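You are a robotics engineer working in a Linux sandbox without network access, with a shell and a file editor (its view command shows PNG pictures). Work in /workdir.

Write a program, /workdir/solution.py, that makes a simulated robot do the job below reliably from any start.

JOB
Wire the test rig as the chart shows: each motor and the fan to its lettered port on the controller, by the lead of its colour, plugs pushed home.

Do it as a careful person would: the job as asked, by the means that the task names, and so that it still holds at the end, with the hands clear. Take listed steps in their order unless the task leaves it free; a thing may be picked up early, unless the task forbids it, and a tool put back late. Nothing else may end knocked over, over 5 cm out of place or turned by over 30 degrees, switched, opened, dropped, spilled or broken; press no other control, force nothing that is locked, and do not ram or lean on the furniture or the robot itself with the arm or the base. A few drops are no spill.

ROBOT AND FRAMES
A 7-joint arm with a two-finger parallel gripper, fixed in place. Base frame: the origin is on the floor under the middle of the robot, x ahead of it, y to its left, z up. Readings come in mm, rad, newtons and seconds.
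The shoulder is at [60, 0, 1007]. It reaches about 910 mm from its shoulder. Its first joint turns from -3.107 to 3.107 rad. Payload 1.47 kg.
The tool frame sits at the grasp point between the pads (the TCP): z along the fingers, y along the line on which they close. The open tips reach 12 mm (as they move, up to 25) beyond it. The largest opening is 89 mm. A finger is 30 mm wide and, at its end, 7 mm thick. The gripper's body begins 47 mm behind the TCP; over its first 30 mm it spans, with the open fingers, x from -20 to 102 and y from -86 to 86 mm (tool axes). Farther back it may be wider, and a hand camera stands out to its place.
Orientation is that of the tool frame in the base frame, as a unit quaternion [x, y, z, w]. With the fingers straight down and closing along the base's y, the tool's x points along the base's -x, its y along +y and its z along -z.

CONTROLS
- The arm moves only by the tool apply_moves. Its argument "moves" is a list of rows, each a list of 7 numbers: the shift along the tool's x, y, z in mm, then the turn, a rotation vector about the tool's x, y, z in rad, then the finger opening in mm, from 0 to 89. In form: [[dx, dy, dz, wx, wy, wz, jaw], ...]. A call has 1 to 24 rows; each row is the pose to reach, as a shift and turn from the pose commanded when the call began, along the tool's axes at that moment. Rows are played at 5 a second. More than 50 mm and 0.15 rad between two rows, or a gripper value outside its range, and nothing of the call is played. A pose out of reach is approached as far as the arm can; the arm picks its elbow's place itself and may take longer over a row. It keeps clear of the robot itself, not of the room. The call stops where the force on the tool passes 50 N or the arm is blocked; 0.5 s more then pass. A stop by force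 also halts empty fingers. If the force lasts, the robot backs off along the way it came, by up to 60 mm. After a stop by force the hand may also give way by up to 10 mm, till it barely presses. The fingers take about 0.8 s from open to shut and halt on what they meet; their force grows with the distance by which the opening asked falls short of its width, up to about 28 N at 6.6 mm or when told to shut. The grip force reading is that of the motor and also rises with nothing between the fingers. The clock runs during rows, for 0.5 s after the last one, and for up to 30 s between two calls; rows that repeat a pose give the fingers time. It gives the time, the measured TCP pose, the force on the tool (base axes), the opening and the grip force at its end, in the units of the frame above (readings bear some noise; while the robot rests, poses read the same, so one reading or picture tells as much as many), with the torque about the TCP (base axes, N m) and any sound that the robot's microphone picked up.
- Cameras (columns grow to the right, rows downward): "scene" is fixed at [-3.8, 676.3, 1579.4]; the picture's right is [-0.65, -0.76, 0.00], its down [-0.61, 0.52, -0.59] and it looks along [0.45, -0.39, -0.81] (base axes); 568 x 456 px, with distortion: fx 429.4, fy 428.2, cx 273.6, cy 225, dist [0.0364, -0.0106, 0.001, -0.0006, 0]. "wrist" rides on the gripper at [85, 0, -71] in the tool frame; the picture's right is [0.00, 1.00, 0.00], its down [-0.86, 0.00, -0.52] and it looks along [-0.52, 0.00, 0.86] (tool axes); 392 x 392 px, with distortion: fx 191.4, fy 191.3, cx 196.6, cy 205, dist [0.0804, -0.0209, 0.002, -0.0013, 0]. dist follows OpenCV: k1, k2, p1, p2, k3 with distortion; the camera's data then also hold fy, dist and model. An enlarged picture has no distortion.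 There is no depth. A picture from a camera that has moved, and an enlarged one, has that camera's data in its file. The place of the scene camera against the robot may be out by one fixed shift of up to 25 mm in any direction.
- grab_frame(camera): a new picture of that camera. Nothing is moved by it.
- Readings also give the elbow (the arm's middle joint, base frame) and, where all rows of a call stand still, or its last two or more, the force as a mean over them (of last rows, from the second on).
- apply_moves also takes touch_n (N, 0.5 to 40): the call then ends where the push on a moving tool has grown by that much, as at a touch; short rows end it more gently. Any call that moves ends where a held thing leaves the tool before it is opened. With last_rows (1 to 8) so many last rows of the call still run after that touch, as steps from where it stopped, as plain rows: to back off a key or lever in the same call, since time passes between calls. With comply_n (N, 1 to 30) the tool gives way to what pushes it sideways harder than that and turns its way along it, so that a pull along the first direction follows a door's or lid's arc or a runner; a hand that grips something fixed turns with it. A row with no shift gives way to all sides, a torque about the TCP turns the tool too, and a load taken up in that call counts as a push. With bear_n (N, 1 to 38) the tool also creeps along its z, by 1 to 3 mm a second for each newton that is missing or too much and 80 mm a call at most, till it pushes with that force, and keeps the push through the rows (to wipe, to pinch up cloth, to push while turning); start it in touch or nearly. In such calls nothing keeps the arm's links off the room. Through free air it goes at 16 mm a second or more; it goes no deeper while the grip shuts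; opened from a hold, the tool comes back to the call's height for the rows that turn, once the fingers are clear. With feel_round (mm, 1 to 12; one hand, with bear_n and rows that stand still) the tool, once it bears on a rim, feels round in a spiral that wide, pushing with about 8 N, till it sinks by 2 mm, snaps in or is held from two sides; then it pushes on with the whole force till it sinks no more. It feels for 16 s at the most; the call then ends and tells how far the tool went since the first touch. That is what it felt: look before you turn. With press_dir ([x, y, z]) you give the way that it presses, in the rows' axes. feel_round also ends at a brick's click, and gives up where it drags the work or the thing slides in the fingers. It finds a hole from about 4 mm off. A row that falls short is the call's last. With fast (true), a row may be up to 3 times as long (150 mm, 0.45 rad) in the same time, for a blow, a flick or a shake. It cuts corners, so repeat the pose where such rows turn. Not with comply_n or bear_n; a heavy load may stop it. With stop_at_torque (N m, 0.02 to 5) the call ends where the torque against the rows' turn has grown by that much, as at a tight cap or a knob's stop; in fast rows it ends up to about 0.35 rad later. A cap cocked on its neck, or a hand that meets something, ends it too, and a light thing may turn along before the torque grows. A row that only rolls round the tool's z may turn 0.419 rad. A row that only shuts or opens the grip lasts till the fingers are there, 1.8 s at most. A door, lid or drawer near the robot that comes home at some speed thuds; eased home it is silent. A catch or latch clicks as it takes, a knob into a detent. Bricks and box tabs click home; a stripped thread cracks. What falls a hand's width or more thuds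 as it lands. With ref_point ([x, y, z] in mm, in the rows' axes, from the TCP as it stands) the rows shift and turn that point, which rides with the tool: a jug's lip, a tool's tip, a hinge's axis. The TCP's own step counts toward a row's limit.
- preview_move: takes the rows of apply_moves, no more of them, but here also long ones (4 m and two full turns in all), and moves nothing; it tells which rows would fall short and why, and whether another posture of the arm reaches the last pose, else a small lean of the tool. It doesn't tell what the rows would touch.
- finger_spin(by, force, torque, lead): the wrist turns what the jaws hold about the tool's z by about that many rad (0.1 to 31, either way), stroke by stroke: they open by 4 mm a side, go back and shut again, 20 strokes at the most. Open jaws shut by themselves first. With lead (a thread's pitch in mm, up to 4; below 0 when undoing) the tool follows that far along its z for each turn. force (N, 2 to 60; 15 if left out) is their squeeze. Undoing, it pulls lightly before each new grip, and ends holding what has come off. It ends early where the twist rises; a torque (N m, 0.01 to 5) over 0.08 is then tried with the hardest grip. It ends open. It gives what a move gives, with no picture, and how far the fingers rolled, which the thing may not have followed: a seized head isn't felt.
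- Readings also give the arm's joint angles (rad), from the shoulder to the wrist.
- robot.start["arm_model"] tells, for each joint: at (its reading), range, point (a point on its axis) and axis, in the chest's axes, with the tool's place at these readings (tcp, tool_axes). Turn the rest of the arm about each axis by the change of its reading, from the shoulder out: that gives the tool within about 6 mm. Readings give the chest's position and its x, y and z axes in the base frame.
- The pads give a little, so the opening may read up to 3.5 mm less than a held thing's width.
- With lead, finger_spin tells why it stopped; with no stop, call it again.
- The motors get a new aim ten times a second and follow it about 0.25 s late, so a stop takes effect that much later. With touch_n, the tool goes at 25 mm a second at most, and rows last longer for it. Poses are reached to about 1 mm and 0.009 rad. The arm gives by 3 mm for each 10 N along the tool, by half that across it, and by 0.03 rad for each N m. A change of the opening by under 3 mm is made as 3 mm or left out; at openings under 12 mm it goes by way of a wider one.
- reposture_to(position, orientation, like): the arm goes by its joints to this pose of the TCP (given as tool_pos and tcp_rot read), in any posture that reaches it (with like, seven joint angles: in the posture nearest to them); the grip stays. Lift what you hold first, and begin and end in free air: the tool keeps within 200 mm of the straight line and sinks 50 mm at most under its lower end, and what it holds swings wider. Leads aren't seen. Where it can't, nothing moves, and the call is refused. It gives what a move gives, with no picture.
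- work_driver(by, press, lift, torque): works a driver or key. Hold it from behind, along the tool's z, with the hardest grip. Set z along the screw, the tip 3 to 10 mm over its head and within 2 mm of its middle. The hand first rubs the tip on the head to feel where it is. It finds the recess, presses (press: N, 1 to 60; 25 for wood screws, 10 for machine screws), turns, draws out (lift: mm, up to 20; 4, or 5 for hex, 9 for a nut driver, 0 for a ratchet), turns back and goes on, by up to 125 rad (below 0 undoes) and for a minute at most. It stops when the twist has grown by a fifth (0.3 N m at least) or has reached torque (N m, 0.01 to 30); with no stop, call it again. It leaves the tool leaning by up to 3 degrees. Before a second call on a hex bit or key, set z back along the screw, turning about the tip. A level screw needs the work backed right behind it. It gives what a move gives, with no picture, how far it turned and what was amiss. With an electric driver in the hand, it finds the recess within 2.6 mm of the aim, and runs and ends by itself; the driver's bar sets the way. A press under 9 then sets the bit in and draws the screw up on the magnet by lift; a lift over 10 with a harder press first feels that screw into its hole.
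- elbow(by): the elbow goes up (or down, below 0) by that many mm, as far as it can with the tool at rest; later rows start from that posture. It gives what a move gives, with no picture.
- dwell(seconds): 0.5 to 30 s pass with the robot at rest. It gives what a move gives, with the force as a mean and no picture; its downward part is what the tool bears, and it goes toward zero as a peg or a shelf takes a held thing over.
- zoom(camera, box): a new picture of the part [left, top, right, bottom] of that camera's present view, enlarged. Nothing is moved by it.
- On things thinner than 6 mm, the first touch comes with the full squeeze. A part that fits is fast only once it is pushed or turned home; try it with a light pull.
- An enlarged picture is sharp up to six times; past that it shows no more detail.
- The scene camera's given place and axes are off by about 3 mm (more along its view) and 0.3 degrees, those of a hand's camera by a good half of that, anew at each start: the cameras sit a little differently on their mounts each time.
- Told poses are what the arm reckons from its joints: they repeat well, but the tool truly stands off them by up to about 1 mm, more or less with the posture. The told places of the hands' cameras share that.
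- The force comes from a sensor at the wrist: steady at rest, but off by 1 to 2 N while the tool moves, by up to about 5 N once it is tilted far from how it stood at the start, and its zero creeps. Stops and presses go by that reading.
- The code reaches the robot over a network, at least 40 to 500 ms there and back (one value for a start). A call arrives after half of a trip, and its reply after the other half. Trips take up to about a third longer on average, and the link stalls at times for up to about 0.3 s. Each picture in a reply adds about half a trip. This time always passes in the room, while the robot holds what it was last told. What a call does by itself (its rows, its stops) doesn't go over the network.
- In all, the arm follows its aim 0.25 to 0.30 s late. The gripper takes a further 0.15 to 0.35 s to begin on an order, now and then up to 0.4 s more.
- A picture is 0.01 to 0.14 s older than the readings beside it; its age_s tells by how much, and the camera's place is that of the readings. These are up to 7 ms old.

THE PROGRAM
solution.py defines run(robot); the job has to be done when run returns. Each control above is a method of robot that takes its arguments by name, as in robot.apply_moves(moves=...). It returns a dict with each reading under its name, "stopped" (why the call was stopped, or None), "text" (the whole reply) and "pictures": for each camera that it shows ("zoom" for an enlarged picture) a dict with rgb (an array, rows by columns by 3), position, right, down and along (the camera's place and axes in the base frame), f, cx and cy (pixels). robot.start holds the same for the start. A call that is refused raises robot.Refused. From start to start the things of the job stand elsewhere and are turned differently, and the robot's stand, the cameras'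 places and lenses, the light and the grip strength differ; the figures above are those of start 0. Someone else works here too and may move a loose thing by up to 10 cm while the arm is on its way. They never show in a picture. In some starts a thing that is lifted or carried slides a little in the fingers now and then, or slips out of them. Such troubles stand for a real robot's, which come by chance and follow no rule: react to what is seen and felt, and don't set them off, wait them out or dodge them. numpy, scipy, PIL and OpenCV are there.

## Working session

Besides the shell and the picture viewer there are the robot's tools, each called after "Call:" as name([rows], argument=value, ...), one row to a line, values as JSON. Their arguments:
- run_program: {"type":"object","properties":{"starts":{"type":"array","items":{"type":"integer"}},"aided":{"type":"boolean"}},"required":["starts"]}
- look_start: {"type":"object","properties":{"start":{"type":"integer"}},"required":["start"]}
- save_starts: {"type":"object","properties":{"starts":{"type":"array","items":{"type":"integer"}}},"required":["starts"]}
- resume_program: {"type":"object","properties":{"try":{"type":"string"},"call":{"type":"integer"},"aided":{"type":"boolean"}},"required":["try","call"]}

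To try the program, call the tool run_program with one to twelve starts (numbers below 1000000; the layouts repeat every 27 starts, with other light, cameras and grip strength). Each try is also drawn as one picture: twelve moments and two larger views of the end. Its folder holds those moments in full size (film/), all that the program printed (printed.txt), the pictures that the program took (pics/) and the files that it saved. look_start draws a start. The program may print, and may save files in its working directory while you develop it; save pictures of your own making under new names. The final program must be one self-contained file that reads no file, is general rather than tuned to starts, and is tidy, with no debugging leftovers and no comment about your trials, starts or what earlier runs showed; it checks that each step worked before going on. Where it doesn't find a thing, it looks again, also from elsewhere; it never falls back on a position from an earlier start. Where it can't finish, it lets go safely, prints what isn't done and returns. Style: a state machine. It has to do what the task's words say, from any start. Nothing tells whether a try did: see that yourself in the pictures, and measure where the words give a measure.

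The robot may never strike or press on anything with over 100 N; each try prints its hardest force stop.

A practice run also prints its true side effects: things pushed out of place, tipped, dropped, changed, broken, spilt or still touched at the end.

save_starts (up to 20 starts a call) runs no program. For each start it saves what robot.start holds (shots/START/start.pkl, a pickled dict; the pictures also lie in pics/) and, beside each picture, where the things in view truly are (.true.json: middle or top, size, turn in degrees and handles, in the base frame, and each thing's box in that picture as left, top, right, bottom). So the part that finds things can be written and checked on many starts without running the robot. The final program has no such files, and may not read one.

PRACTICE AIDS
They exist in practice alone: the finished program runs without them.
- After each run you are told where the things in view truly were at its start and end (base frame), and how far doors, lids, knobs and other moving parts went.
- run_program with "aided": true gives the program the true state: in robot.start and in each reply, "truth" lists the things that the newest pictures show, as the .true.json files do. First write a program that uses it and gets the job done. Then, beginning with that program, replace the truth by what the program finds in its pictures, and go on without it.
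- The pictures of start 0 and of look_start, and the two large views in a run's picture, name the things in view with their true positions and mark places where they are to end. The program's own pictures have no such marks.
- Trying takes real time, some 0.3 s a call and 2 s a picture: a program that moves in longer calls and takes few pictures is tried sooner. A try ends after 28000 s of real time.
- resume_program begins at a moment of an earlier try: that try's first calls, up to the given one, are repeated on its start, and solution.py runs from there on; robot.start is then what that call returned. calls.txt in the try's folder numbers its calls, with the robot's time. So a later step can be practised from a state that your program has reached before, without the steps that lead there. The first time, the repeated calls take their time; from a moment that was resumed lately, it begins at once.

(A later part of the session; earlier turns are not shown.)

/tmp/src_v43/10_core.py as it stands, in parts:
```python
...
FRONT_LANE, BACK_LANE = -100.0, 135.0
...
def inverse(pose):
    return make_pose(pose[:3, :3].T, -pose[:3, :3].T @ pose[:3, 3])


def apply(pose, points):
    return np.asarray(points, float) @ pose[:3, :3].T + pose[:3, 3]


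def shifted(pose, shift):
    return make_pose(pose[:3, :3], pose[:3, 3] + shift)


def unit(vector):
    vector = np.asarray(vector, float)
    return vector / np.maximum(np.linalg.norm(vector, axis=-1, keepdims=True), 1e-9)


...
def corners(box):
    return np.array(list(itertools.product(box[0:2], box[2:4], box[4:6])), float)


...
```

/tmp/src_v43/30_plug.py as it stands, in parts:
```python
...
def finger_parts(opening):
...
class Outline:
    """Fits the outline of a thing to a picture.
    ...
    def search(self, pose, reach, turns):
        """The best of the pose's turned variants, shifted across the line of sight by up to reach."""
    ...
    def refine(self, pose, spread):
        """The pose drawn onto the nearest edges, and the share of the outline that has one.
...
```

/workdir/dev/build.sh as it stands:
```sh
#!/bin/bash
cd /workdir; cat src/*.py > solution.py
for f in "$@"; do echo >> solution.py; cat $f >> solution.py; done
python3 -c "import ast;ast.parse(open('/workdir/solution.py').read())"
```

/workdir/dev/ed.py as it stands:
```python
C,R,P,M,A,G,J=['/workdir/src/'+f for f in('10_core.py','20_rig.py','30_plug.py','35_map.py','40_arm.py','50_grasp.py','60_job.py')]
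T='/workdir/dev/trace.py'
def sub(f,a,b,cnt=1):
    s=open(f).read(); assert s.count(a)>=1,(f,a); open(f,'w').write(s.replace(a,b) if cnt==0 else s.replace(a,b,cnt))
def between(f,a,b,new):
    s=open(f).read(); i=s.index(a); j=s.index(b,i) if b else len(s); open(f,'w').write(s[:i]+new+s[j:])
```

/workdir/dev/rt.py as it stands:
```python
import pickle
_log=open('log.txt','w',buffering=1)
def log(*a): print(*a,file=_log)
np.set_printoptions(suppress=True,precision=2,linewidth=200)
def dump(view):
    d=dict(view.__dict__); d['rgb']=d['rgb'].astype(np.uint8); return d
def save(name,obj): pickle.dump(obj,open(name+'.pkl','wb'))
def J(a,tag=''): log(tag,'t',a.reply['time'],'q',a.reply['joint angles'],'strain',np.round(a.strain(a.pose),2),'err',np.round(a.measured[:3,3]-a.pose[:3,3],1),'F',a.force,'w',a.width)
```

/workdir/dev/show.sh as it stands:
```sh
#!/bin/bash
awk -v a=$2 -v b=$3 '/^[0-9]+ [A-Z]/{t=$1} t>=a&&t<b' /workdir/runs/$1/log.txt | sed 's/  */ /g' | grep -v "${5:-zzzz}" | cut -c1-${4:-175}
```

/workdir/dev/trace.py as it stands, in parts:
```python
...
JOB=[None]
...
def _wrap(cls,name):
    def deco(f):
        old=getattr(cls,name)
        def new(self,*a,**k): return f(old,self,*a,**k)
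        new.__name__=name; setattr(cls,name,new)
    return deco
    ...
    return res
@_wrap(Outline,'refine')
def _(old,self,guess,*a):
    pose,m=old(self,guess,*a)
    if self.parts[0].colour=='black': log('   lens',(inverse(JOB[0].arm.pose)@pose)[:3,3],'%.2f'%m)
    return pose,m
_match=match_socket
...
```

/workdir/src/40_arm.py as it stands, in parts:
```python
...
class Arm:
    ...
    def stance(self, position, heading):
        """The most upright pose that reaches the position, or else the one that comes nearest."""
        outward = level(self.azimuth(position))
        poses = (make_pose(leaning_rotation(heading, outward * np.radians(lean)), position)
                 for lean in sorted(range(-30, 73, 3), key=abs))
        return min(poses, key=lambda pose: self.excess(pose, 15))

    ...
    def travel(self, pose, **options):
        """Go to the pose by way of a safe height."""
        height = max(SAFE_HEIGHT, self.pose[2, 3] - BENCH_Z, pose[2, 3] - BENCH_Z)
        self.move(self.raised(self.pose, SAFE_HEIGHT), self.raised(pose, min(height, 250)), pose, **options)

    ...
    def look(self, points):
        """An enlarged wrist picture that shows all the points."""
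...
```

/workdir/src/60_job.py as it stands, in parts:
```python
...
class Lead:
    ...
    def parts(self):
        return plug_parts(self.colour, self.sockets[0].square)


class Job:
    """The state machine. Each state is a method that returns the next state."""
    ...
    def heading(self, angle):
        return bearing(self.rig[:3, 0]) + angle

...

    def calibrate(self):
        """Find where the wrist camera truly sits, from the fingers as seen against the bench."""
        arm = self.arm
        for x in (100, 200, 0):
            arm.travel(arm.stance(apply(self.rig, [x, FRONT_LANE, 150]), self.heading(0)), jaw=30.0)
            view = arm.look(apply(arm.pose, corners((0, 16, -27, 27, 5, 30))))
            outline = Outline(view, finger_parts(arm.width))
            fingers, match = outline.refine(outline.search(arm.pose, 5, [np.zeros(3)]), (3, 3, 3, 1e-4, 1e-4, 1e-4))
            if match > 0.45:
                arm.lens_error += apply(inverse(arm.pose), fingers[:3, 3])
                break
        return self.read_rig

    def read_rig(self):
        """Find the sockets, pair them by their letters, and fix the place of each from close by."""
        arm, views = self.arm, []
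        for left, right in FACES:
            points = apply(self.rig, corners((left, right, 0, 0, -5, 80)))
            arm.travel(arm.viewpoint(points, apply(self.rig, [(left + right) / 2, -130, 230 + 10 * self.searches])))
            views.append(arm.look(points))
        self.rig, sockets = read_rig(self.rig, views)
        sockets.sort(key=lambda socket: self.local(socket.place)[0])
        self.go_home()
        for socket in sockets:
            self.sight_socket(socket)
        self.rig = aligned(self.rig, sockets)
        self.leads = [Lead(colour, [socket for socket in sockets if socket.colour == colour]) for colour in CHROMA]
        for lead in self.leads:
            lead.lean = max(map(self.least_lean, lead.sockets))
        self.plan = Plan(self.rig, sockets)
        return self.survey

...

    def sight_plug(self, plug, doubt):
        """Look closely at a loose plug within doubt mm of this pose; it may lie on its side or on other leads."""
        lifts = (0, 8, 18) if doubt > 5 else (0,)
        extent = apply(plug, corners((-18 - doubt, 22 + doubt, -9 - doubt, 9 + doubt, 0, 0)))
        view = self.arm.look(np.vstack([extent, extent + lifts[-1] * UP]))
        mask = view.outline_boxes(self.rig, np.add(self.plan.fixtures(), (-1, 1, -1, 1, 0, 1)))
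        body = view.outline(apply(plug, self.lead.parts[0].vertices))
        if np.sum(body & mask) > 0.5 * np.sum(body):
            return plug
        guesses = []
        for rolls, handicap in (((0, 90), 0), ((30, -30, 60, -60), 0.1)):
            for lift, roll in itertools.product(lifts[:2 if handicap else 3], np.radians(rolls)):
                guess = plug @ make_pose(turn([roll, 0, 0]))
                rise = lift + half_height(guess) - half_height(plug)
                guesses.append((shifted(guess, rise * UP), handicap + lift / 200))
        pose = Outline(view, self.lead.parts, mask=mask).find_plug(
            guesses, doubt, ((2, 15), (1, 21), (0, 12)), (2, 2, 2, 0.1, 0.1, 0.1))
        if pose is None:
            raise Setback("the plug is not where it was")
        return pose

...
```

```bash
cd /workdir && cp -r src /tmp/src_v49 && cat > /tmp/e.py <<'EOF'
exec(open('/workdir/dev/ed.py').read())
between(J,'    def calibrate(self):','    def read_rig(self):','''    def calibrate(self):
        """Find where the wrist camera truly sits, from the fingers as seen against three parts of the bench."""
        arm, errors = self.arm, []
        for x in (200, 100, 0):
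            arm.travel(arm.stance(apply(self.rig, [x, FRONT_LANE, 150]), self.heading(0)), jaw=30.0)
            fingers, match = self.sight_fingers()
            if match > 0.4:
                errors.append(apply(inverse(arm.pose), fingers[:3, 3]))
        if errors:
            arm.lens_error += np.median(errors, 0)
        return self.read_rig

''')
sub(J,'''    def sight_plug(self, plug, doubt):''','''    def sight_fingers(self):
        """The tool's pose as the camera shows it, and how well the fingers match there."""
        arm = self.arm
        view = arm.look(apply(arm.pose, corners((0, 16, -27, 27, 5, 30))))
        outline, sight = Outline(view, finger_parts(arm.width)), unit(apply(arm.pose, [8, 0, 20]) - view.origin)
        guesses = [outline.search(shifted(arm.pose, depth * sight), 7, [np.zeros(3)]) for depth in (0, -3, 3, -6, 6)]
        return max((outline.refine(guess, (3, 3, 3, 1e-4, 1e-4, 1e-4)) for guess in guesses), key=lambda fit: fit[1])

    def sight_plug(self, plug, doubt):''')
sub(T,'''@_wrap(Outline,'refine')
def _(old,self,guess,*a):
    pose,m=old(self,guess,*a)
    if self.parts[0].colour=='black': log('   lens',(inverse(JOB[0].arm.pose)@pose)[:3,3],'%.2f'%m)
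    return pose,m''','''@_wrap(Job,'sight_fingers')
def _(old,self):
    pose,m=old(self)
    log('   lens',(inverse(JOB[0].arm.pose)@pose)[:3,3],'%.2f'%m)
    return pose,m''')
EOF
python3 /tmp/e.py && cat > /tmp/stop.py <<'EOF'
Job.read_rig=lambda self: print('ERR',self.arm.lens_error)
EOF
dev/build.sh dev/rt.py dev/trace.py /tmp/stop.py; awk 'length>120' src/*.py; cat dev/odd.sh; dev/show.sh 049_start114 0 99999 220 | grep -n -i -B12 -A22 "width 1[12]\." | head -120
```

```text
#!/bin/bash
# only the rounds that were not plain
/workdir/dev/brief.sh "$@" | grep -vE '^FIND_RIG CALIBRATE READ_RIG SURVEY$' | grep -vE 'n[12] \([^)]*\) [0-9.]+ firm to -?[0-9]+( RELAY HOIST spot\([^)]*\))?( w1[89]\.[0-9])? HITf?$' | grep -vE 'n1  CHECK FINISH$' | cut -c1-${W:-300}
129- fit053 look 0.99 (384.0 -90.5 5.4 h21 u1 r-0) moved [-0.2 -0.4 -0.3] intool [ 7.6 0.9 56.6] pitch 3.7 roll 0.5
130- fit054 look 1.00 (384.2 -90.3 5.8 h21 u1 r-0) moved [0.2 0.1 0.4] intool [ 9.1 0.2 21.7] pitch 3.9 roll -0.2
131- width 18.0 tool (373.9 -94.0 26.7 h21 u5 r180)
132- fit055 held 0.91 (383.3 -91.7 65.9 h22 u1 r0) moved [ 0. -0.6 -0.2] intool [ 9.1 0.6 21.8] pitch 3.8 roll -0.1
133-648 INSERT yellow
134- fit056 held 0.98 (276.1 -52.7 70.0 h90 u-0 r-0) moved [-0. -0.1 -0. ] intool [ 9.1 0.7 21.9] pitch 4.0 roll 0.1
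135- PUSH HIT True yellow socket [275.2 -0.4 40.2] aim 0.5 err [0.4 1.2 0.3] F [ 1. -11. 0.] [(5, 6.4), (7, 5.6), (9, 4.3), (13, 3.4), (15, 3.0), (11, -1.2), 't8']
136-660 RELEASE yellow
137- fit057 seat 0.92 (275.5 -11.8 40.9 h90 u-0 r0) moved [ 3.1 -0.3 0.6] intool [91.9 1.6 96.2] pitch 22.1 roll -0.3
138-665 CHOOSE yellow
139- plan10 yellow ['(-74.0 -40.0 6.0 h114 u0 r0)'] take (-74.0 -40.0 6.0 h114 u0 r0) cost 4.9 firm to -40 
140-672 PICK yellow
141: width 12.0 tool (-67.0 -51.2 29.4 h113 u12 r-175)
142- SETBACK Setback('the fingers did not close on the plug alone') 
143-685 RECOVER yellow
144-685 LET_GO yellow
145-690 CHOOSE yellow
146- plan11 yellow ['(-76.0 -42.0 6.0 h114 u0 r0)'] take (-76.0 -42.0 6.0 h114 u0 r0) cost 9.5 firm to -40 
147-692 PICK yellow
148: width 12.0 tool (-69.0 -53.5 29.5 h113 u12 r-175)
149- SETBACK Setback('the fingers did not close on the plug alone') 
150-708 RECOVER yellow
151-708 LET_GO yellow
152-711 CHOOSE yellow
153- plan12 yellow ['(-78.0 -42.0 6.0 h114 u0 r0)'] take (-78.0 -42.0 6.0 h114 u0 r0) cost 15.5 firm to -40 
154-714 PICK yellow
155: width 12.0 tool (-70.7 -53.3 29.5 h113 u12 r-175)
156- SETBACK Setback('the fingers did not close on the plug alone') 
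157-728 RECOVER yellow
158-728 LET_GO yellow
159-732 CHOOSE yellow
160- plan13 yellow []
161-749 UNPLUG yellow
162- fit058 seat 1.00 (275.6 -11.7 40.9 h90 u-0 r-0) moved [ 3.3 -0.4 0.7] intool [88.4 2.8 95.1] pitch 21.9 roll 0.0
163- width 18.0 tool (275.6 -22.5 60.4 h90 u6 r180)
164- !! 764.2 None ['heard: pop']
165- fit059 held 0.88 (277.6 -51.0 69.9 h90 u2 r-0) moved [ 1. -0.5 -0.9] intool [ 9.8 0.5 21.4] pitch 4.2 roll 0.3
166-765 HOIST yellow
167-774 LAY yellow
168- fit060 held 0.90 (260.6 -100.3 601.0 h180 u-28 r-19) moved [-0. -0.2 -0.1] intool [ 9.7 0.7 21.5] pitch 4.4 roll 0.3
169- spot (300.0 -100.0 6.0 h-0 u0 r0)
170-816 PAY_OUT yellow
171-820 INSERT yellow
172- fit061 held 0.97 (-41.4 -50.0 69.3 h90 u0 r-1) moved [-0. 0. -0.1] intool [ 9.7 0.7 21.5] pitch 4.6 roll 0.7
173- PUSH HIT True yellow socket [-40.3 0.2 39.6] aim 0.5 felt err [0.5 0.7 1.7] F [ 0. -1. -1.] [(8, 7.6), (1, -0.7), 't7']
174-829 RELEASE yellow
175- fit062 seat 1.00 (-40.5 -12.0 40.3 h90 u0 r-0) moved [2.2 0.2 0.7] intool [ 93. 1.6 100.5] pitch 16.7 roll 0.0
176-834 CHOOSE yellow
177- plan14 yellow ['(320.0 -108.0 6.0 h42 u0 r0)'] take (320.0 -108.0 6.0 h42 u0 r0) cost 0.0 firm to 275 
--
201-978 PAY_OUT white
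202-984 INSERT white
203- fit074 held 0.90 (-1.5 -53.7 69.5 h90 u-0 r3) moved [-0.2 0.5 -0.2] intool [ 8.8 0.5 22.2] pitch 1.6 roll -0.3
204- PUSH HIT True white socket [ 0.3 0.5 39.2] aim 0.5 err [ 0.1 -0.1 0.6] F [ 1. -11. 1.] [(8, 6.3), (10, 5.7), (13, 4.9), (16, 4.0), (11, 0.1), 't7']
205-992 RELEASE white
206- fit075 seat 1.00 (-0.1 -11.7 39.8 h90 u0 r-0) moved [2.3 0.4 0.6] intool [ 91.6 1.5 100. ] pitch 16.6 roll 0.2
207-998 CHOOSE white
208- plan16 white ['(436.0 -134.0 6.0 h42 u0 r0)'] take (436.0 -134.0 6.0 h42 u0 r0) cost 0.0 firm to 365 
209-1003 PICK white
210- fit076 look 0.87 (434.1 -136.4 8.3 h40 u-15 r90) moved [-3. -0.5 2.3] intool [ -0.8 0.7 107.4] pitch 18.6 roll -71.4
211- fit077 look 0.97 (435.1 -134.9 9.5 h40 u1 r90) moved [ 1.3 1.7 -0.5] intool [10.9 -0.3 51.1] pitch -11.4 roll -78.6
212- fit078 look 0.95 (435.5 -135.4 9.3 h40 u1 r90) moved [ 0. -0.2 0.7] intool [ 9.8 0.3 18.4] pitch 3.2 roll -86.7
213: width 12.0 tool (426.8 -142.3 26.9 h40 u5 r-180)
214- fit079 held 0.80 (434.9 -135.4 69.6 h40 u4 r89) moved [ 0.4 -0.4 0.7] intool [10.1 0.7 18.8] pitch 1.5 roll -88.3
215-1022 INSERT white
216-1022 PUT_DOWN white
217-1034 CHOOSE white
218- plan17 white ['(430.0 -78.0 6.0 h12 u0 r0)'] take (430.0 -78.0 6.0 h12 u0 r0) cost 0.0 firm to 365 
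219-1038 PICK white
220- fit080 look 0.90 (429.7 -77.9 6.0 h16 u-2 r-2) moved [-0.3 0.1 -0. ] intool [ 2.9 1.9 109. ] pitch 6.2 roll 2.0
221- fit081 look 0.98 (429.7 -78.2 5.9 h15 u1 r-1) moved [-0. -0.3 -0.1] intool [ 7.9 -0.2 54.1] pitch 1.1 roll 1.2
222- fit082 look 0.91 (429.8 -78.2 5.9 h15 u1 r-0) moved [ 0. -0. 0.] intool [ 9.4 0.5 21.7] pitch 4.0 roll 0.2
223- width 18.0 tool (418.9 -80.6 26.8 h15 u5 r-180)
224- fit083 held 0.84 (428.7 -79.5 65.0 h15 u0 r-1) moved [-0.3 -0.8 -0.6] intool [ 9. 0.8 22.3] pitch 4.4 roll 0.6
225-1057 INSERT white
226- fit084 held 0.97 (364.5 -52.7 70.8 h90 u-0 r1) moved [0.2 0.1 0.2] intool [ 9.2 0.7 22.1] pitch 4.3 roll 0.0
227- PUSH HIT True white socket [365. 0.2 39.7] aim 0.5 err [0.2 0.6 0.4] F [ -0. -11. 1.] [(6, 7.1), (7, 5.4), (10, 4.7), (13, 4.2), (15, 3.6), (11, -0.6), 't8']
228-1070 RELEASE white
229- fit085 seat 0.90 (365.1 -12.1 40.4 h90 u-0 r-0) moved [ 2.3 -0.1 0.7] intool [90.6 1.7 95.8] pitch 22.2 roll 0.1
230-1076 CHOOSE white
231- plan18 white ['(430.0 -78.0 6.0 h12 u0 r0)']
232-1076 CHECK white
233- fit086 seat 1.00 (-274.7 -12.0 40.6 h92 u-0 r0) moved [ 2.6 -0.4 0.6] intool [90.8 1.2 95.8] pitch 22.0 roll -0.9
234- fit087 seat 0.96 (-190.6 -12.2 40.7 h90 u-0 r-0) moved [2.7 0.3 0.6] intool [ 96.8 2.1 119.5] pitch 14.1 roll 0.2
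235- fit088 seat 0.85 (-80.1 -12.0 39.9 h92 u0 r0) moved [ 2.3 -0.2 0.2] intool [ 97.3 2.2 120.4] pitch 13.8 roll -0.7
```

Call:
run_program(starts=[82,105,79,108,111,80,102,112])

```text
start 82: the program ran to its end; ended at 16 s after 9 calls; force stops 0; side effects: none; picture: runs/050_start82/film.png
truly, at the start (base frame, mm): red lead middle [440.0, 248.0, 743.0]; red plug middle [251.0, 420.0, 746.0], turned 48.0 degrees; red plug middle [633.0, 78.0, 746.0], turned -130.0 degrees; green lead middle [294.0, 425.0, 743.0]; green plug middle [151.0, 532.0, 746.0], turned 53.0 degrees; green plug middle [437.0, 317.0, 746.0], turned -127.0 degrees; blue lead middle [573.0, 91.0, 743.0]; blue plug middle [413.0, 170.0, 746.0], turned 64.0 degrees; blue plug middle [735.0, 15.0, 746.0], turned -115.0 degrees; yellow lead middle [570.0, 401.0, 743.0]; yellow plug middle [378.0, 571.0, 746.0], turned 49.0 degrees; yellow plug middle [762.0, 232.0, 746.0], turned -131.0 degrees; white lead middle [662.0, 392.0, 742.0]; white plug middle [464.0, 593.0, 746.0], turned 44.0 degrees; white plug middle [859.0, 190.0, 746.0], turned -136.0 degrees
truly, at the end (base frame, mm): red lead middle [440.0, 248.0, 743.0]; red plug middle [251.0, 420.0, 746.0], turned 48.0 degrees; red plug middle [633.0, 78.0, 746.0], turned -130.0 degrees; green lead middle [294.0, 425.0, 743.0]; green plug middle [151.0, 532.0, 746.0], turned 53.0 degrees; green plug middle [437.0, 317.0, 746.0], turned -127.0 degrees; blue lead middle [573.0, 91.0, 743.0]; blue plug middle [413.0, 170.0, 746.0], turned 64.0 degrees; blue plug middle [735.0, 15.0, 746.0], turned -115.0 degrees; yellow lead middle [570.0, 401.0, 743.0]; yellow plug middle [378.0, 571.0, 746.0], turned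 49.0 degrees; yellow plug middle [762.0, 232.0, 746.0], turned -131.0 degrees; white lead middle [662.0, 392.0, 742.0]; white plug middle [464.0, 593.0, 746.0], turned 44.0 degrees; white plug middle [859.0, 190.0, 746.0], turned -136.0 degrees
ERR [ 1.54  0.47 -3.12]

start 105: the program ran to its end; ended at 16 s after 9 calls; force stops 0; side effects: none; picture: runs/050_start105/film.png
truly, at the start (base frame, mm): red lead middle [471.0, 243.0, 742.0]; red plug middle [271.0, 403.0, 746.0], turned 51.0 degrees; red plug middle [672.0, 83.0, 746.0], turned -129.0 degrees; green lead middle [316.0, 399.0, 743.0]; green plug middle [182.0, 518.0, 746.0], turned 48.0 degrees; green plug middle [448.0, 279.0, 746.0], turned -132.0 degrees; blue lead middle [491.0, 128.0, 743.0]; blue plug middle [341.0, 226.0, 746.0], turned 57.0 degrees; blue plug middle [641.0, 31.0, 746.0], turned -123.0 degrees; yellow lead middle [586.0, 375.0, 743.0]; yellow plug middle [408.0, 559.0, 746.0], turned 44.0 degrees; yellow plug middle [765.0, 191.0, 746.0], turned -136.0 degrees; white lead middle [526.0, 497.0, 742.0]; white plug middle [316.0, 685.0, 746.0], turned 48.0 degrees; white plug middle [736.0, 309.0, 746.0], turned -132.0 degrees
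truly, at the end (base frame, mm): red lead middle [471.0, 243.0, 742.0]; red plug middle [271.0, 403.0, 746.0], turned 51.0 degrees; red plug middle [672.0, 83.0, 746.0], turned -129.0 degrees; green lead middle [316.0, 399.0, 743.0]; green plug middle [182.0, 518.0, 746.0], turned 48.0 degrees; green plug middle [448.0, 279.0, 746.0], turned -132.0 degrees; blue lead middle [491.0, 128.0, 743.0]; blue plug middle [341.0, 226.0, 746.0], turned 57.0 degrees; blue plug middle [641.0, 31.0, 746.0], turned -123.0 degrees; yellow lead middle [586.0, 375.0, 743.0]; yellow plug middle [408.0, 559.0, 746.0], turned 44.0 degrees; yellow plug middle [765.0, 191.0, 746.0], turned -136.0 degrees; white lead middle [526.0, 497.0, 742.0]; white plug middle [736.0, 309.0, 746.0], turned -132.0 degrees; wiring chart middle [709.0, 571.0, 873.0], turned -53.0 degrees
ERR [ 1.46  1.42 -4.59]

start 79: the program ran to its end; ended at 16 s after 9 calls; force stops 0; side effects: none; picture: runs/050_start79/film.png
truly, at the start (base frame, mm): red lead middle [493.0, -62.0, 743.0]; red plug middle [475.0, 194.0, 746.0], turned 2.0 degrees; red plug middle [519.0, -317.0, 750.0], turned -172.0 degrees; green lead middle [529.0, 237.0, 744.0]; green plug middle [595.0, 403.0, 746.0], turned -20.0 degrees; green plug middle [449.0, 78.0, 747.0], turned 151.0 degrees; blue lead middle [525.0, -333.0, 743.0]; blue plug middle [468.0, -163.0, 746.0], turned 18.0 degrees; blue plug middle [579.0, -504.0, 746.0], turned -162.0 degrees; yellow lead middle [768.0, 4.0, 743.0]; yellow plug middle [800.0, 258.0, 746.0], turned -7.0 degrees; yellow plug middle [736.0, -251.0, 746.0], turned 173.0 degrees; white lead middle [827.0, -37.0, 742.0]; white plug middle [872.0, 242.0,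 746.0], turned -9.0 degrees; white plug middle [782.0, -315.0, 746.0], turned 171.0 degrees
truly, at the end (base frame, mm): red lead middle [493.0, -62.0, 743.0]; red plug middle [475.0, 194.0, 746.0], turned 2.0 degrees; red plug middle [519.0, -317.0, 750.0], turned -172.0 degrees; green lead middle [529.0, 237.0, 744.0]; green plug middle [595.0, 403.0, 746.0], turned -20.0 degrees; green plug middle [449.0, 78.0, 747.0], turned 151.0 degrees; blue lead middle [525.0, -333.0, 743.0]; blue plug middle [468.0, -163.0, 746.0], turned 18.0 degrees; blue plug middle [579.0, -504.0, 746.0], turned -162.0 degrees; yellow lead middle [768.0, 4.0, 743.0]; yellow plug middle [800.0, 258.0, 746.0], turned -7.0 degrees; yellow plug middle [736.0, -251.0, 746.0], turned 173.0 degrees; white lead middle [827.0, -37.0, 742.0]; white plug middle [872.0, 242.0, 746.0], turned -9.0 degrees; white plug middle [782.0, -315.0, 746.0], turned 171.0 degrees
ERR [ 0.69  1.16 -1.06]

start 108: the program ran to its end; ended at 15 s after 9 calls; force stops 0; side effects: none; picture: runs/050_start108/film.png
truly, at the start (base frame, mm): red lead middle [351.0, 368.0, 742.0]; red plug middle [162.0, 541.0, 746.0], turned 47.0 degrees; red plug middle [540.0, 194.0, 746.0], turned -133.0 degrees; green lead middle [346.0, 426.0, 743.0]; green plug middle [230.0, 563.0, 746.0], turned 40.0 degrees; green plug middle [461.0, 290.0, 746.0], turned -140.0 degrees; blue lead middle [517.0, 125.0, 743.0]; blue plug middle [388.0, 249.0, 746.0], turned 46.0 degrees; blue plug middle [646.0, 1.0, 746.0], turned -134.0 degrees; yellow lead middle [597.0, 372.0, 743.0]; yellow plug middle [406.0, 542.0, 746.0], turned 48.0 degrees; yellow plug middle [790.0, 202.0, 746.0], turned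 -130.0 degrees; white lead middle [547.0, 472.0, 742.0]; white plug middle [356.0, 680.0, 746.0], turned 42.0 degrees; white plug middle [737.0, 264.0, 746.0], turned -136.0 degrees; folded green t-shirt middle [58.0, 751.0, 771.0], turned -44.0 degrees
truly, at the end (base frame, mm): red lead middle [351.0, 368.0, 742.0]; red plug middle [162.0, 541.0, 746.0], turned 47.0 degrees; red plug middle [540.0, 194.0, 746.0], turned -133.0 degrees; green lead middle [346.0, 426.0, 743.0]; green plug middle [230.0, 563.0, 746.0], turned 40.0 degrees; green plug middle [461.0, 290.0, 746.0], turned -140.0 degrees; blue lead middle [517.0, 125.0, 743.0]; blue plug middle [388.0, 249.0, 746.0], turned 46.0 degrees; yellow lead middle [597.0, 372.0, 743.0]; yellow plug middle [406.0, 542.0, 746.0], turned 48.0 degrees; yellow plug middle [790.0, 202.0, 746.0], turned -130.0 degrees; white lead middle [547.0, 472.0, 742.0]; white plug middle [356.0, 680.0, 746.0], turned 42.0 degrees; white plug middle [737.0, 264.0, 746.0], turned -136.0 degrees
ERR [-1.21  1.72 -2.74]

start 111: the program ran to its end; ended at 15 s after 9 calls; force stops 0; side effects: none; picture: runs/050_start111/film.png
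truly, at the start (base frame, mm): red lead middle [439.0, 274.0, 742.0]; red plug middle [278.0, 474.0, 746.0], turned 40.0 degrees; red plug middle [606.0, 79.0, 746.0], turned -138.0 degrees; green lead middle [352.0, 335.0, 744.0]; green plug middle [206.0, 439.0, 746.0], turned 55.0 degrees; green plug middle [498.0, 233.0, 747.0], turned -122.0 degrees; blue lead middle [518.0, 134.0, 743.0]; blue plug middle [394.0, 263.0, 746.0], turned 44.0 degrees; blue plug middle [643.0, 6.0, 746.0], turned -136.0 degrees; yellow lead middle [660.0, 321.0, 743.0]; yellow plug middle [462.0, 485.0, 746.0], turned 52.0 degrees; yellow plug middle [853.0, 152.0, 746.0], turned -132.0 degrees; white lead middle [477.0, 495.0, 742.0]; white plug middle [292.0, 707.0, 746.0], turned 41.0 degrees; white plug middle [663.0, 284.0, 746.0], turned -139.0 degrees
truly, at the end (base frame, mm): red lead middle [439.0, 274.0, 742.0]; red plug middle [278.0, 474.0, 746.0], turned 40.0 degrees; red plug middle [606.0, 79.0, 746.0], turned -138.0 degrees; green lead middle [352.0, 335.0, 744.0]; green plug middle [206.0, 439.0, 746.0], turned 55.0 degrees; green plug middle [498.0, 233.0, 747.0], turned -122.0 degrees; blue lead middle [518.0, 134.0, 743.0]; blue plug middle [394.0, 263.0, 746.0], turned 44.0 degrees; blue plug middle [643.0, 6.0, 746.0], turned -136.0 degrees; yellow lead middle [660.0, 321.0, 743.0]; yellow plug middle [462.0, 485.0, 746.0], turned 52.0 degrees; yellow plug middle [853.0, 152.0, 746.0], turned -132.0 degrees; white lead middle [477.0, 495.0, 742.0]; white plug middle [292.0, 707.0, 746.0], turned 41.0 degrees; white plug middle [663.0, 284.0, 746.0], turned -139.0 degrees; wiring chart middle [771.0, 491.0, 873.0], turned -35.0 degrees
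ERR [ 2.52 -0.02 -2.98]

start 80: the program ran to its end; ended at 14 s after 9 calls; force stops 0; side effects: none; picture: runs/050_start80/film.png
truly, at the start (base frame, mm): red lead middle [381.0, -126.0, 742.0]; red plug middle [405.0, 129.0, 746.0], turned -5.0 degrees; red plug middle [357.0, -382.0, 746.0], turned 175.0 degrees; green lead middle [360.0, 39.0, 743.0]; green plug middle [364.0, 218.0, 746.0], turned -1.0 degrees; green plug middle [356.0, -140.0, 746.0], turned 179.0 degrees; blue lead middle [475.0, -458.0, 743.0]; blue plug middle [492.0, -280.0, 746.0], turned -5.0 degrees; blue plug middle [458.0, -637.0, 746.0], turned 175.0 degrees; yellow lead middle [707.0, -199.0, 743.0]; yellow plug middle [733.0, 56.0, 746.0], turned -6.0 degrees; yellow plug middle [674.0, -454.0, 746.0], turned 170.0 degrees; white lead middle [696.0, -108.0, 742.0]; white plug middle [712.0, 174.0, 746.0], turned -3.0 degrees; white plug middle [673.0, -389.0, 746.0], turned 173.0 degrees
truly, at the end (base frame, mm): red lead middle [381.0, -126.0, 742.0]; red plug middle [405.0, 129.0, 746.0], turned -5.0 degrees; red plug middle [357.0, -382.0, 746.0], turned 175.0 degrees; green lead middle [360.0, 39.0, 743.0]; green plug middle [364.0, 218.0, 746.0], turned -1.0 degrees; green plug middle [356.0, -140.0, 746.0], turned 179.0 degrees; blue lead middle [475.0, -458.0, 743.0]; blue plug middle [492.0, -280.0, 746.0], turned -5.0 degrees; blue plug middle [458.0, -637.0, 746.0], turned 175.0 degrees; yellow lead middle [707.0, -199.0, 743.0]; yellow plug middle [733.0, 56.0, 746.0], turned -6.0 degrees; yellow plug middle [674.0, -454.0, 746.0], turned 170.0 degrees; white lead middle [696.0, -108.0, 742.0]; white plug middle [712.0, 174.0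, 746.0], turned -3.0 degrees; white plug middle [673.0, -389.0, 746.0], turned 173.0 degrees
ERR [ 1.81 -0.61 -4.36]

start 102: the program ran to its end; ended at 15 s after 9 calls; force stops 0; side effects: none; picture: runs/050_start102/film.png
truly, at the start (base frame, mm): red lead middle [391.0, 253.0, 742.0]; red plug middle [218.0, 442.0, 746.0], turned 42.0 degrees; red plug middle [565.0, 64.0, 746.0], turned -138.0 degrees; green lead middle [163.0, 340.0, 743.0]; green plug middle [34.0, 464.0, 746.0], turned 46.0 degrees; green plug middle [292.0, 215.0, 746.0], turned -134.0 degrees; blue lead middle [578.0, 91.0, 743.0]; blue plug middle [460.0, 225.0, 746.0], turned 41.0 degrees; blue plug middle [697.0, -43.0, 746.0], turned -139.0 degrees; yellow lead middle [520.0, 446.0, 743.0]; yellow plug middle [304.0, 581.0, 746.0], turned 54.0 degrees; yellow plug middle [720.0, 292.0, 746.0], turned -139.0 degrees; white lead middle [519.0, 459.0, 742.0]; white plug middle [330.0, 668.0, 746.0], turned 41.0 degrees; white plug middle [698.0, 242.0, 746.0], turned -139.0 degrees
truly, at the end (base frame, mm): red lead middle [391.0, 253.0, 742.0]; red plug middle [218.0, 442.0, 746.0], turned 42.0 degrees; red plug middle [565.0, 64.0, 746.0], turned -138.0 degrees; green lead middle [163.0, 340.0, 743.0]; green plug middle [34.0, 464.0, 746.0], turned 46.0 degrees; green plug middle [292.0, 215.0, 746.0], turned -134.0 degrees; blue lead middle [578.0, 91.0, 743.0]; blue plug middle [460.0, 225.0, 746.0], turned 41.0 degrees; blue plug middle [697.0, -43.0, 746.0], turned -139.0 degrees; yellow lead middle [520.0, 446.0, 743.0]; yellow plug middle [304.0, 581.0, 746.0], turned 54.0 degrees; white lead middle [519.0, 459.0, 742.0]; white plug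 middle [330.0, 668.0, 746.0], turned 41.0 degrees; wiring chart middle [629.0, 563.0, 873.0], turned -39.0 degrees
ERR [ 0.39 -2.57 -2.96]

start 112: the program ran to its end; ended at 15 s after 9 calls; force stops 0; side effects: none; picture: runs/050_start112/film.png
truly, at the start (base frame, mm): red lead middle [574.0, 74.0, 742.0]; red plug middle [583.0, 331.0, 746.0], turned -2.0 degrees; red plug middle [566.0, -182.0, 746.0], turned 176.0 degrees; green lead middle [468.0, 200.0, 743.0]; green plug middle [472.0, 379.0, 746.0], turned -1.0 degrees; green plug middle [463.0, 21.0, 746.0], turned 179.0 degrees; blue lead middle [529.0, -298.0, 743.0]; blue plug middle [524.0, -120.0, 746.0], turned 8.0 degrees; yellow lead middle [761.0, -56.0, 743.0]; yellow plug middle [751.0, 200.0, 746.0], turned 2.0 degrees; yellow plug middle [772.0, -313.0, 746.0], turned -178.0 degrees; white lead middle [794.0, 76.0, 742.0]; white plug middle [740.0, 353.0, 746.0], turned 11.0 degrees; white plug middle [848.0, -201.0, 746.0], turned -169.0 degrees
truly, at the end (base frame, mm): red lead middle [574.0, 74.0, 742.0]; red plug middle [583.0, 331.0, 746.0], turned -2.0 degrees; red plug middle [566.0, -182.0, 746.0], turned 176.0 degrees; green lead middle [468.0, 200.0, 743.0]; green plug middle [472.0, 379.0, 746.0], turned -1.0 degrees; green plug middle [463.0, 21.0, 746.0], turned 179.0 degrees; blue lead middle [529.0, -298.0, 743.0]; blue plug middle [524.0, -120.0, 746.0], turned 8.0 degrees; yellow lead middle [761.0, -56.0, 743.0]; yellow plug middle [751.0, 200.0, 746.0], turned 2.0 degrees; yellow plug middle [772.0, -313.0, 746.0], turned -178.0 degrees; white lead middle [794.0, 76.0, 742.0]; white plug middle [740.0, 353.0, 746.0], turned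 11.0 degrees; white plug middle [848.0, -201.0, 746.0], turned -169.0 degrees
ERR [ 1.52 -1.18 -4.12]
```

```bash
cd /workdir && for r in runs/050_*; do echo $r; grep lens $r/log.txt; done; for s in 82 105 79 108 111 80 102 112; do for r in runs/04[0179]_start$s; do echo $r $(grep lens $r/log.txt | tail -1); grep -o 'PUSH HIT True.*err \[[^]]*\]' $r/log.txt | sed 's/.*err//' | tr -d '[]' | python3 -c "
import sys,numpy as np
print('   err',np.median([[float(x) for x in l.split()] for l in sys.stdin],0))"; done; done
```

```text
runs/050_start102
   lens [ 0.67 -2.36 -2.9 ] 0.53
   lens [ 0.39 -2.57 -3.04] 0.53
   lens [ 0.19 -2.62 -2.96] 0.50
runs/050_start105
   lens [ 1.59  1.43 -4.6 ] 0.46
   lens [ 1.46  1.42 -4.59] 0.48
   lens [ 1.22  1.37 -4.48] 0.50
runs/050_start108
   lens [-1.22  1.48 -2.8 ] 0.54
   lens [-1.21  1.72 -2.74] 0.52
   lens [-1.17  1.82 -2.61] 0.54
runs/050_start111
   lens [ 2.63  0.26 -2.96] 0.45
   lens [ 2.52 -0.02 -3.22] 0.45
   lens [ 2.26 -0.05 -2.98] 0.48
runs/050_start112
   lens [ 1.63 -1.29 -4.12] 0.56
   lens [ 1.52 -1.18 -4.15] 0.54
   lens [ 1.36 -1.14 -4.08] 0.52
runs/050_start79
   lens [ 0.78  1.21 -1.1 ] 0.46
   lens [ 0.69  1.16 -1.06] 0.51
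   lens [ 0.51  1.15 -0.96] 0.53
runs/050_start80
   lens [ 1.79 -0.4  -4.55] 0.44
   lens [ 1.81 -0.61 -4.32] 0.45
   lens [ 1.86 -0.64 -4.36] 0.43
runs/050_start82
   lens [ 1.67  0.6  -3.02] 0.45
   lens [ 1.54  0.47 -3.12] 0.45
   lens [ 1.43  0.36 -3.25] 0.43
runs/040_start82 lens [ 1.35 0.33 -3.19] 0.44
   err [0.45 0.65 2.1 ]
runs/047_start105 lens [1.57 1.4 2.23] 0.36
   err [-0.2   1.55  3.05]
runs/040_start79 lens [ 0.6 1.05 -0.94] 0.47
   err [0.65 0.95 0.4 ]
runs/049_start108 lens [-1.32 1.53 -2.62] 0.52
   err [-0.8   0.55  1.55]
runs/049_start111 lens [ 2.23 0.01 -2.76] 0.46
   err [ 0.45  0.35 -0.05]
runs/040_start80 lens [ 1.81 -0.54 -4.21] 0.48
   err [-1.05  0.9   0.95]
runs/047_start102 lens [ 0.62 -2.43 -3.16] 0.52
   err [ 1.    0.35 -0.65]
runs/049_start112 lens [ 1.66 -1.25 -4.01] 0.51
   err [-0.25  0.7   0.2 ]
```

```bash
cd /workdir && sed -i 's/if match > 0.4:/if match > 0.37:/' src/60_job.py && cat src/20_rig.py src/35_map.py; sed -n 296,316p src/60_job.py
```

```text
# ---------------------------------------------------------------- the rig

@dataclass
class Socket:
    """A socket on the controller or on a device; place is the middle of its mouth."""
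    place: np.ndarray
    square: bool
    on_controller: bool
    colour: str = ""
    filled: bool = False
    home: bool = False
    reseats: int = 0


def rig_pose(x, y, heading, z=BENCH_Z):
    """Pose of a rig whose sockets are entered along the heading."""
    return make_pose(turn(UP * (heading - np.pi / 2)), (x, y, z))


def face_frame(rig, point):
    """Axes at a point of the rig's front: x to the right, y up."""
    return make_pose(np.column_stack([rig[:3, 0], UP, -rig[:3, 1]]), point)


def find_rig(view):
    """Rough pose of the rig from one picture, and how well it fits (1 at best)."""
    colour = log_colour(cv2.GaussianBlur(view.rgb, (0, 0), 0.7)) - bench_colour(view.rgb)
    dark = ramp(colour[..., 2], -0.1, -0.3) * ramp(colour[..., 1], 0.02, 0.16) * ~view.hidden
    foreign = np.maximum(ramp(colour[..., 1], 0.08, 0.18), ramp(colour[..., 2], -0.55, -0.9)) * ~view.hidden
    devices = rig_boxes()[2:]

    def misfit(guess):
        pose = rig_pose(guess[0], guess[1], guess[2] / 200)
        box = view.outline_boxes(pose, [CONTROLLER])
        rest = view.outline_boxes(pose, devices) & ~box
        rim = view.outline_boxes(pose, [(-320, 406, -14, 84, 0, 60), (-122, 122, -14, 84, 0, 76)])
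        rim &= ~(box | rest)
        parts = (dark[box & ~view.hidden], foreign[rest & ~view.hidden], 1 - foreign[rim & ~view.hidden])
        if min(len(part) for part in parts) < 150:
            return 0.0
        return -np.prod([part.mean() for part in parts]) ** (1 / 3)

    step = 5.0
    xs, ys = np.arange(-500, 1100, step), np.arange(-1000, 1000, step)
    grid = np.stack([*np.meshgrid(xs, ys), np.full((len(ys), len(xs)), BENCH_Z + 62)], -1)
    pixels = view.project(grid).astype(np.float32)
    top_dark, top_foreign = (cv2.remap(layer.astype(np.float32), pixels, None, cv2.INTER_LINEAR)
                             for layer in (dark, foreign))
    offsets = np.stack([*np.meshgrid(*[np.arange(-80, 81) * step] * 2), np.zeros((161, 161))], -1)
    guesses = []
    for heading in np.radians(np.arange(-120, 121, 4)):
        x, y, _ = np.moveaxis(apply(inverse(rig_pose(0, 0, heading, 0)), offsets), -1, 0)
        row = abs(y - 35) < 25
        masks = (row & (abs(x) < 100), row & (abs(x[..., None] - DEVICE_XS).min(-1) < 20),
                 (abs(abs(y - 35) - 100) < 15) & (abs(x - 40) < 330))
        box, rest, rim = (cv2.filter2D(layer, -1, (mask / mask.sum()).astype(np.float32))
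                          for layer, mask in zip((top_dark, top_foreign, top_foreign), masks))
        ahead = grid[..., :2] @ level(heading)[:2]
        score = box * rest * (1 - rim) * ((ahead > 340) & (np.linalg.norm(grid[..., :2], axis=-1) < 850))
        best = np.unravel_index(np.argmax(score), score.shape)
        guesses.append((score[best], xs[best[1]], ys[best[0]], heading * 200))
    fits = []
    for _, *guess in sorted(guesses, reverse=True)[:4]:
        simplex = np.array(guess) + np.vstack([np.zeros(3), np.eye(3) * 15])
        fits.append(optimize.minimize(misfit, guess, method="Nelder-Mead", options={
            "initial_simplex": simplex, "xatol": 0.5, "fatol": 1e-3, "maxfev": 120}))
    fit = min(fits, key=lambda result: result.fun)
    return rig_pose(fit.x[0], fit.x[1], fit.x[2] / 200), -fit.fun


def match_socket(view, rig, socket, search):
    """Where a socket's mouth shows on the plane of the rig's front, and how well it matches."""
    step = 0.2
    half = np.array([4.6, 4.6] if socket.square else [7.5, 3.9])
    frame = face_frame(rig, socket.place)
    model_xs, model_ys = (np.arange(-count, count + 1) * step for count in ((half + 2.5) / step).astype(int))
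    xs, ys = (np.arange(-count, count + 1) * step for count in ((half + 2.5 + search) / step).astype(int))
    colours, seen = view.rectify(frame, xs, ys)
    shade = np.sqrt(colours.mean(-1))
    shade[~seen] = np.median(shade)
    beyond = np.maximum(abs(model_xs) - half[0], abs(model_ys[:, None]) - half[1])
    tones = (0.0, 1.0, 0.25) if socket.on_controller else (0.0, 0.6, 1.0)
    model = np.select([beyond < -0.85, beyond < 0], tones[:2], tones[2]).astype(np.float32)
    scales = np.linalg.norm(view.project(apply(frame, np.eye(3)[:2])) - view.project(socket.place), axis=1)
    blur = 0.7 / scales / step
    model = cv2.GaussianBlur(model, (0, 0), blur[0], sigmaY=blur[1], borderType=cv2.BORDER_REPLICATE)
    scores = cv2.matchTemplate(shade, model, cv2.TM_CCOEFF_NORMED)
    peak = np.array(np.unravel_index(np.argmax(scores), scores.shape))
    weights = np.maximum(scores - scores.max() + 0.05, 0)
    weights[np.linalg.norm(np.indices(scores.shape) - peak[:, None, None], axis=0) > 1.5 / step] = 0
    row, column = (ndimage.center_of_mass(weights) - (np.array(scores.shape) - 1) / 2) * step
    return apply(frame, [column, row, 0]), float(scores.max())


def read_sign(view, rig, socket):
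    """Shape of the lettering that names a socket, and the log colour that it is printed on."""
    span, heights = (18, (12, 32)) if socket.on_controller else (16, (-39, -22.5))
    colours, _ = view.rectify(face_frame(rig, socket.place),
                              np.arange(-span, span, 0.25), np.arange(*heights, 0.25))
    ground = np.median(log_colour(colours).reshape(-1, 3), 0)
    shade = colours.mean(-1)
    ink = shade - np.median(np.hstack([shade[:, :8], shade[:, -8:]]), 1, keepdims=True)
    ink = cv2.GaussianBlur(np.maximum(ink * np.sign(ink.sum()), 0), (0, 0), 1.0)
    ink = ramp(ink / np.percentile(ink, 96), 0.35, 0.65)
    middle = np.array(ndimage.center_of_mass(ink))
    spread = np.sqrt((ink * (np.indices(ink.shape) - middle[:, None, None]) ** 2).sum((1, 2)) / ink.sum())
    samples = np.array(np.meshgrid(*[np.linspace(-2.2, 2.2, 28)] * 2, indexing="ij"))
    shape = ndimage.map_coordinates(ink, middle[:, None, None] + samples * spread[:, None, None], order=1)
    shape = ndimage.gaussian_filter(shape, 1.0)
    return unit((shape - shape.mean()).ravel()), ground


def aligned(rig, sockets):
    """The rig's pose, set right by the places of its sockets."""
    xs, ys, _ = apply(inverse(rig), [socket.place for socket in sockets]).T
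    slope, offset = np.polyfit(xs, ys, 1)
    shifts = xs[[socket.on_controller for socket in sockets]] - PORT_XS
    if abs(ys - slope * xs - offset).max() > 5 or np.ptp(shifts) > 4:
        raise Setback("the sockets are not in a row")
    return rig @ make_pose(turn(UP * np.arctan(slope)), (shifts.mean(), offset + slope * shifts.mean(), 0))


def read_rig(rig, views):
    """The rig's true pose and its sockets, each with the colour of the lead that belongs in it."""
    sockets, sources = [], []
    for x in DEVICE_XS + PORT_XS:
        place = apply(rig, [x, 0, SOCKET_HEIGHT])
        view = min(views, key=lambda candidate: abs((candidate.origin - place) @ rig[:3, 0]))
        kinds = [Socket(place, square, x in PORT_XS) for square in (False, True)]
        (spot, score), socket = max(((match_socket(view, rig, kind, (12, 16)), kind) for kind in kinds),
                                    key=lambda pair: pair[0][1])
        if score < 0.55:
            raise Setback("a socket was not seen")
        ray = spot - view.origin
        socket.place = spot + ray * (BENCH_Z + SOCKET_HEIGHT - spot[2]) / ray[2]
        sockets.append(socket)
        sources.append(view)
    rig = aligned(rig, sockets)
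    shapes, grounds = map(np.array, zip(*(read_sign(view, rig, socket) for view, socket in zip(sources, sockets))))
    likeness = shapes[:5] @ shapes[5:].T
    pairings = sorted((likeness[range(5), ports].sum(), ports) for ports in itertools.permutations(range(5))
                      if all(device.square == sockets[5 + port].square for device, port in zip(sockets, ports)))
    if len(pairings) < 2 or pairings[-1][0] - pairings[-2][0] < 0.25:
        raise Setback("the lettering was not read")
    hues = grounds[:5, :2] - [bench_colour(view.rgb)[:2] for view in sources[:5]]
    colours = optimize.linear_sum_assignment(((hues[:, None] - list(CHROMA.values())) ** 2).sum(-1))[1]
    for device, port, colour in zip(sockets, pairings[-1][1], colours):
        device.colour = sockets[5 + port].colour = list(CHROMA)[colour]
    return rig, sockets


# ---------------------------------------------------------------- the plan of the bench

def patch(*boxes):
    """Points spread over flat boxes (x0, x1, y0, y1)."""
    return np.array([point for x0, x1, y0, y1 in boxes for point in itertools.product(
        np.linspace(x0, x1, int((x1 - x0) / 3.5) + 1), np.linspace(y0, y1, int((y1 - y0) / 3.5) + 1))])


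class Plan:
    """The bench from above in rig axes, one cell to the mm, pieced together from pictures."""

    xs = np.arange(BENCH[0], BENCH[1] + 40.0)
    ys = np.arange(BENCH[2] - 60, BENCH[3] + 0.0)

    def __init__(self, rig, sockets):
        self.rig, self.sockets = rig, sockets
        self.colour = np.zeros((len(self.ys), len(self.xs), 3), np.float32)
        self.known = np.zeros(self.colour.shape[:2], bool)
        self.fresh = self.known.copy()
        self.bulk = self.heights = None

    def cells(self, box):
        return (slice(*np.searchsorted(self.ys, box[2:4])), slice(*np.searchsorted(self.xs, box[0:2])))

    def sample(self, layer, points):
        column = np.clip(np.round(points[..., 0] - self.xs[0]).astype(int), 0, len(self.xs) - 1)
        row = np.clip(np.round(points[..., 1] - self.ys[0]).astype(int), 0, len(self.ys) - 1)
        return layer[row, column]

    def fixtures(self):
        """Boxes of the rig and of the plugs that sit in it."""
        seats = [apply(inverse(self.rig), socket.place)[0] for socket in self.sockets if socket.filled]
        return rig_boxes() + [(x - 9, x + 9, -33, 0, 34, 46) for x in seats]

    def paint(self, view, box):
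        """Take the part of the bench within the box from this picture."""
        rows, columns = self.cells(box)
        frame = shifted(self.rig, 5 * UP)
        colours, seen = view.rectify(frame, self.xs[columns], self.ys[rows])
        shadow = view.outline_boxes(self.rig, np.add(self.fixtures(), (-3, 3, -1.5, 3, 0, 2)))
        free = view.rectify(frame, self.xs[columns], self.ys[rows], shadow)[1]
        colours = (log_colour(colours) - bench_colour(view.rgb)) * free[..., None]
        self.colour[rows, columns][seen] = colours[seen]
        self.known[rows, columns] |= seen
        self.fresh[rows, columns] |= seen
        self.bulk = self.find_bulk()
        self.heights = self.find_heights()

    def find_bulk(self):
        """Mask of the large things that stand on the bench, such as the chart."""
        foreign = (np.linalg.norm(self.colour[..., :2], axis=-1) > 0.15) | (self.colour[..., 2] < -0.8)
        foreign[self.ys < BENCH[2] + 5] = False
        solid = cv2.morphologyEx((foreign | ~self.known).astype(np.uint8), cv2.MORPH_CLOSE, disc(1))
        core = cv2.morphologyEx(solid, cv2.MORPH_OPEN, disc(18))
        return (cv2.dilate(core, disc(5)) > 0) & (solid > 0) & (self.ys[:, None] > BENCH[2])

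    def find_heights(self):
        """Height of all that the hand has to keep clear of; large things are taken to be steep."""
        padded = np.pad(self.bulk, 1, mode="edge")
        heights = np.minimum(ndimage.distance_transform_edt(padded, sampling=(2, 8))[1:-1, 1:-1], 280)
        heights[self.ys < 150] = np.minimum(heights[self.ys < 150], 50)
        heights[:, self.xs > BENCH[1]] = 1000
        for box in self.fixtures():
            heights[self.cells(box)] = np.maximum(heights[self.cells(box)], box[5])
        return heights.astype(np.float32)

    def layer(self, name):
        """How far each cell shows the colour. The fringe of a blue thing would pass for white."""
        cover = tint(self.colour, name).astype(np.float32) * ~self.bulk
        if name == "white":
            cover *= 1 - cv2.dilate(tint(self.colour, "blue").astype(np.float32), disc(2))
        cover[self.ys < BENCH[2] - (2 if name in ("white", "black") else 25)] = 0
        return cover

    def clutter(self, name):
        """How far each cell is taken up by a lead of another colour."""
        return np.max([self.layer(other) for other in CHROMA if other != name], 0)

    def room(self, name):
        """Distance of each cell from the leads of other colours."""
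        return ndimage.distance_transform_edt(cv2.blur(self.clutter(name), (5, 5)) < 0.4)

    def cable(self, name):
        """Mask of what shows of a lead, short of the bench's pale edge."""
        return (cv2.blur(self.layer(name), (3, 3)) > 0.5) & self.fresh & (self.ys[:, None] > BENCH[2] + 20)

    def snags(self, name):
        """Places where a lead runs up to a large thing, under whose edge it may be caught."""
        gap = ndimage.distance_transform_edt(~self.bulk)
        pieces, count = ndimage.label(self.cable(name) & (gap > 3), np.ones((3, 3)))
        long = 1 + np.flatnonzero(ndimage.maximum(gap, pieces, np.arange(1, count + 1)) > 40)
        rows, columns = np.nonzero(np.isin(pieces, long) & (gap < 8))
        return np.column_stack([self.xs[columns], self.ys[rows], np.zeros(len(rows))])

    def chart_foot(self, place):
        """The chart's front corner near a place and the way along its foot from there, or None."""
        inward = -np.sign(place[0])
        mask = self.bulk & self.fresh & (self.ys[:, None] > 0) & (abs(self.xs - place[0]) < 200)
        front = np.column_stack([self.xs, self.ys[mask.argmax(0)], 0 * self.xs])[mask.any(0)]
        inner = front[inward * (front[:, 0] - place[0]) > 50]
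        if len(inner) < 100:
            return None
        slope, offset = stats.siegelslopes(inner[:, 1], inner[:, 0])
        foot = front[abs(front[:, :2] @ (-slope, 1) - offset) < 4]
        return (foot[np.argmin(inward * foot[:, 0])], inward * unit([1, slope, 0])) if len(foot) > 100 else None

    def plugs(self, name):
        """Poses of the loose plugs of a colour in the fresh part of the plan, the likeliest first."""
        own, black, white = self.layer(name), tint(self.colour, "black"), tint(self.colour, "white")
        core = (cv2.blur(own, (11, 11)) > 0.72) & self.fresh & (self.ys[:, None] > BENCH[2] - 10)
        rows, columns = np.nonzero(core[::2, ::2])
        spots = np.column_stack([self.xs[2 * columns], self.ys[2 * rows]])
        headings = np.radians(np.arange(0, 360, 6))
        spins = np.array([turn(UP * heading)[:2, :2] for heading in headings])

        def mean(layer, *boxes):
            offsets = np.einsum("hij,pj->hpi", spins, patch(*boxes))
            return self.sample(layer, spots[:, None, None] + offsets).mean(-1)

        flanks = mean(own, (-10.5, 10.5, -8, -8), (-10.5, 10.5, 8, 8))
        body = mean(own, (-10.5, 10.5, -5.5, 5.5)) * (0.75 + 0.25 * flanks)
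        around = mean(own, (-12, 12, -15, -15), (-12, 12, 15, 15), (-16, -16, -10, 10),
                      (16, 16, 8, 12), (16, 16, -12, -8))
        tail, nose = mean(black, (-18.5, -15, -1.75, 1.75)), mean(white, (15, 18.5, -1.75, 1.75))
        scores = body * (1 - around) * (0.25 + 0.5 * tail + 0.25 * nose)
        found = []
        while scores.size and scores.max() > 0.5 and len(found) < 4:
            spot, heading = np.unravel_index(np.argmax(scores), scores.shape)
            found.append(self.rig @ make_pose(turn(UP * headings[heading]), (*spots[spot], 6)))
            scores[np.linalg.norm(spots - spots[spot], axis=1) < 16] = 0
        return found
        except Setback:
            height = 55
        arm.glide(self.landing(spot, height))
        arm.shift(-26 * UP, step=0.3)
        arm.shift(-70 * (spot[:3, 0] + UP), step=10)
        lead.plugs, lead.rolls = [spot], 0
        return self.pay_out

    def pay_out(self):
        """Lay the lead along the front of the rig, its tail turned so that the slack falls away from the devices."""
        arm, side = self.arm, 1 if self.socket is self.lead.sockets[0] else -1
        end = apply(self.rig, [self.local(self.socket.place)[0] - 20 * side, FRONT_LANE - 20, SAFE_HEIGHT])
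        heading = heading_and_lean(arm.pose[:3, :3])[0]
        turned = wrap(self.heading(np.pi / 2 + 0.6 * side) - bearing(tool_rotation(heading) @ self.held[:3, 0]))
        points = np.linspace(arm.pose[:3, 3], end, 5)[1:] + np.outer((20, 30, 20, 0), UP)
        arm.move(*map(arm.stance, points, heading + turned * np.array([0.3, 0.6, 1, 1])), step=25)
        return self.insert

    def insert(self):
        """Line the plug up with its socket and push it home, aiming a little higher or lower after a miss."""
        go = self.arm.travel
```

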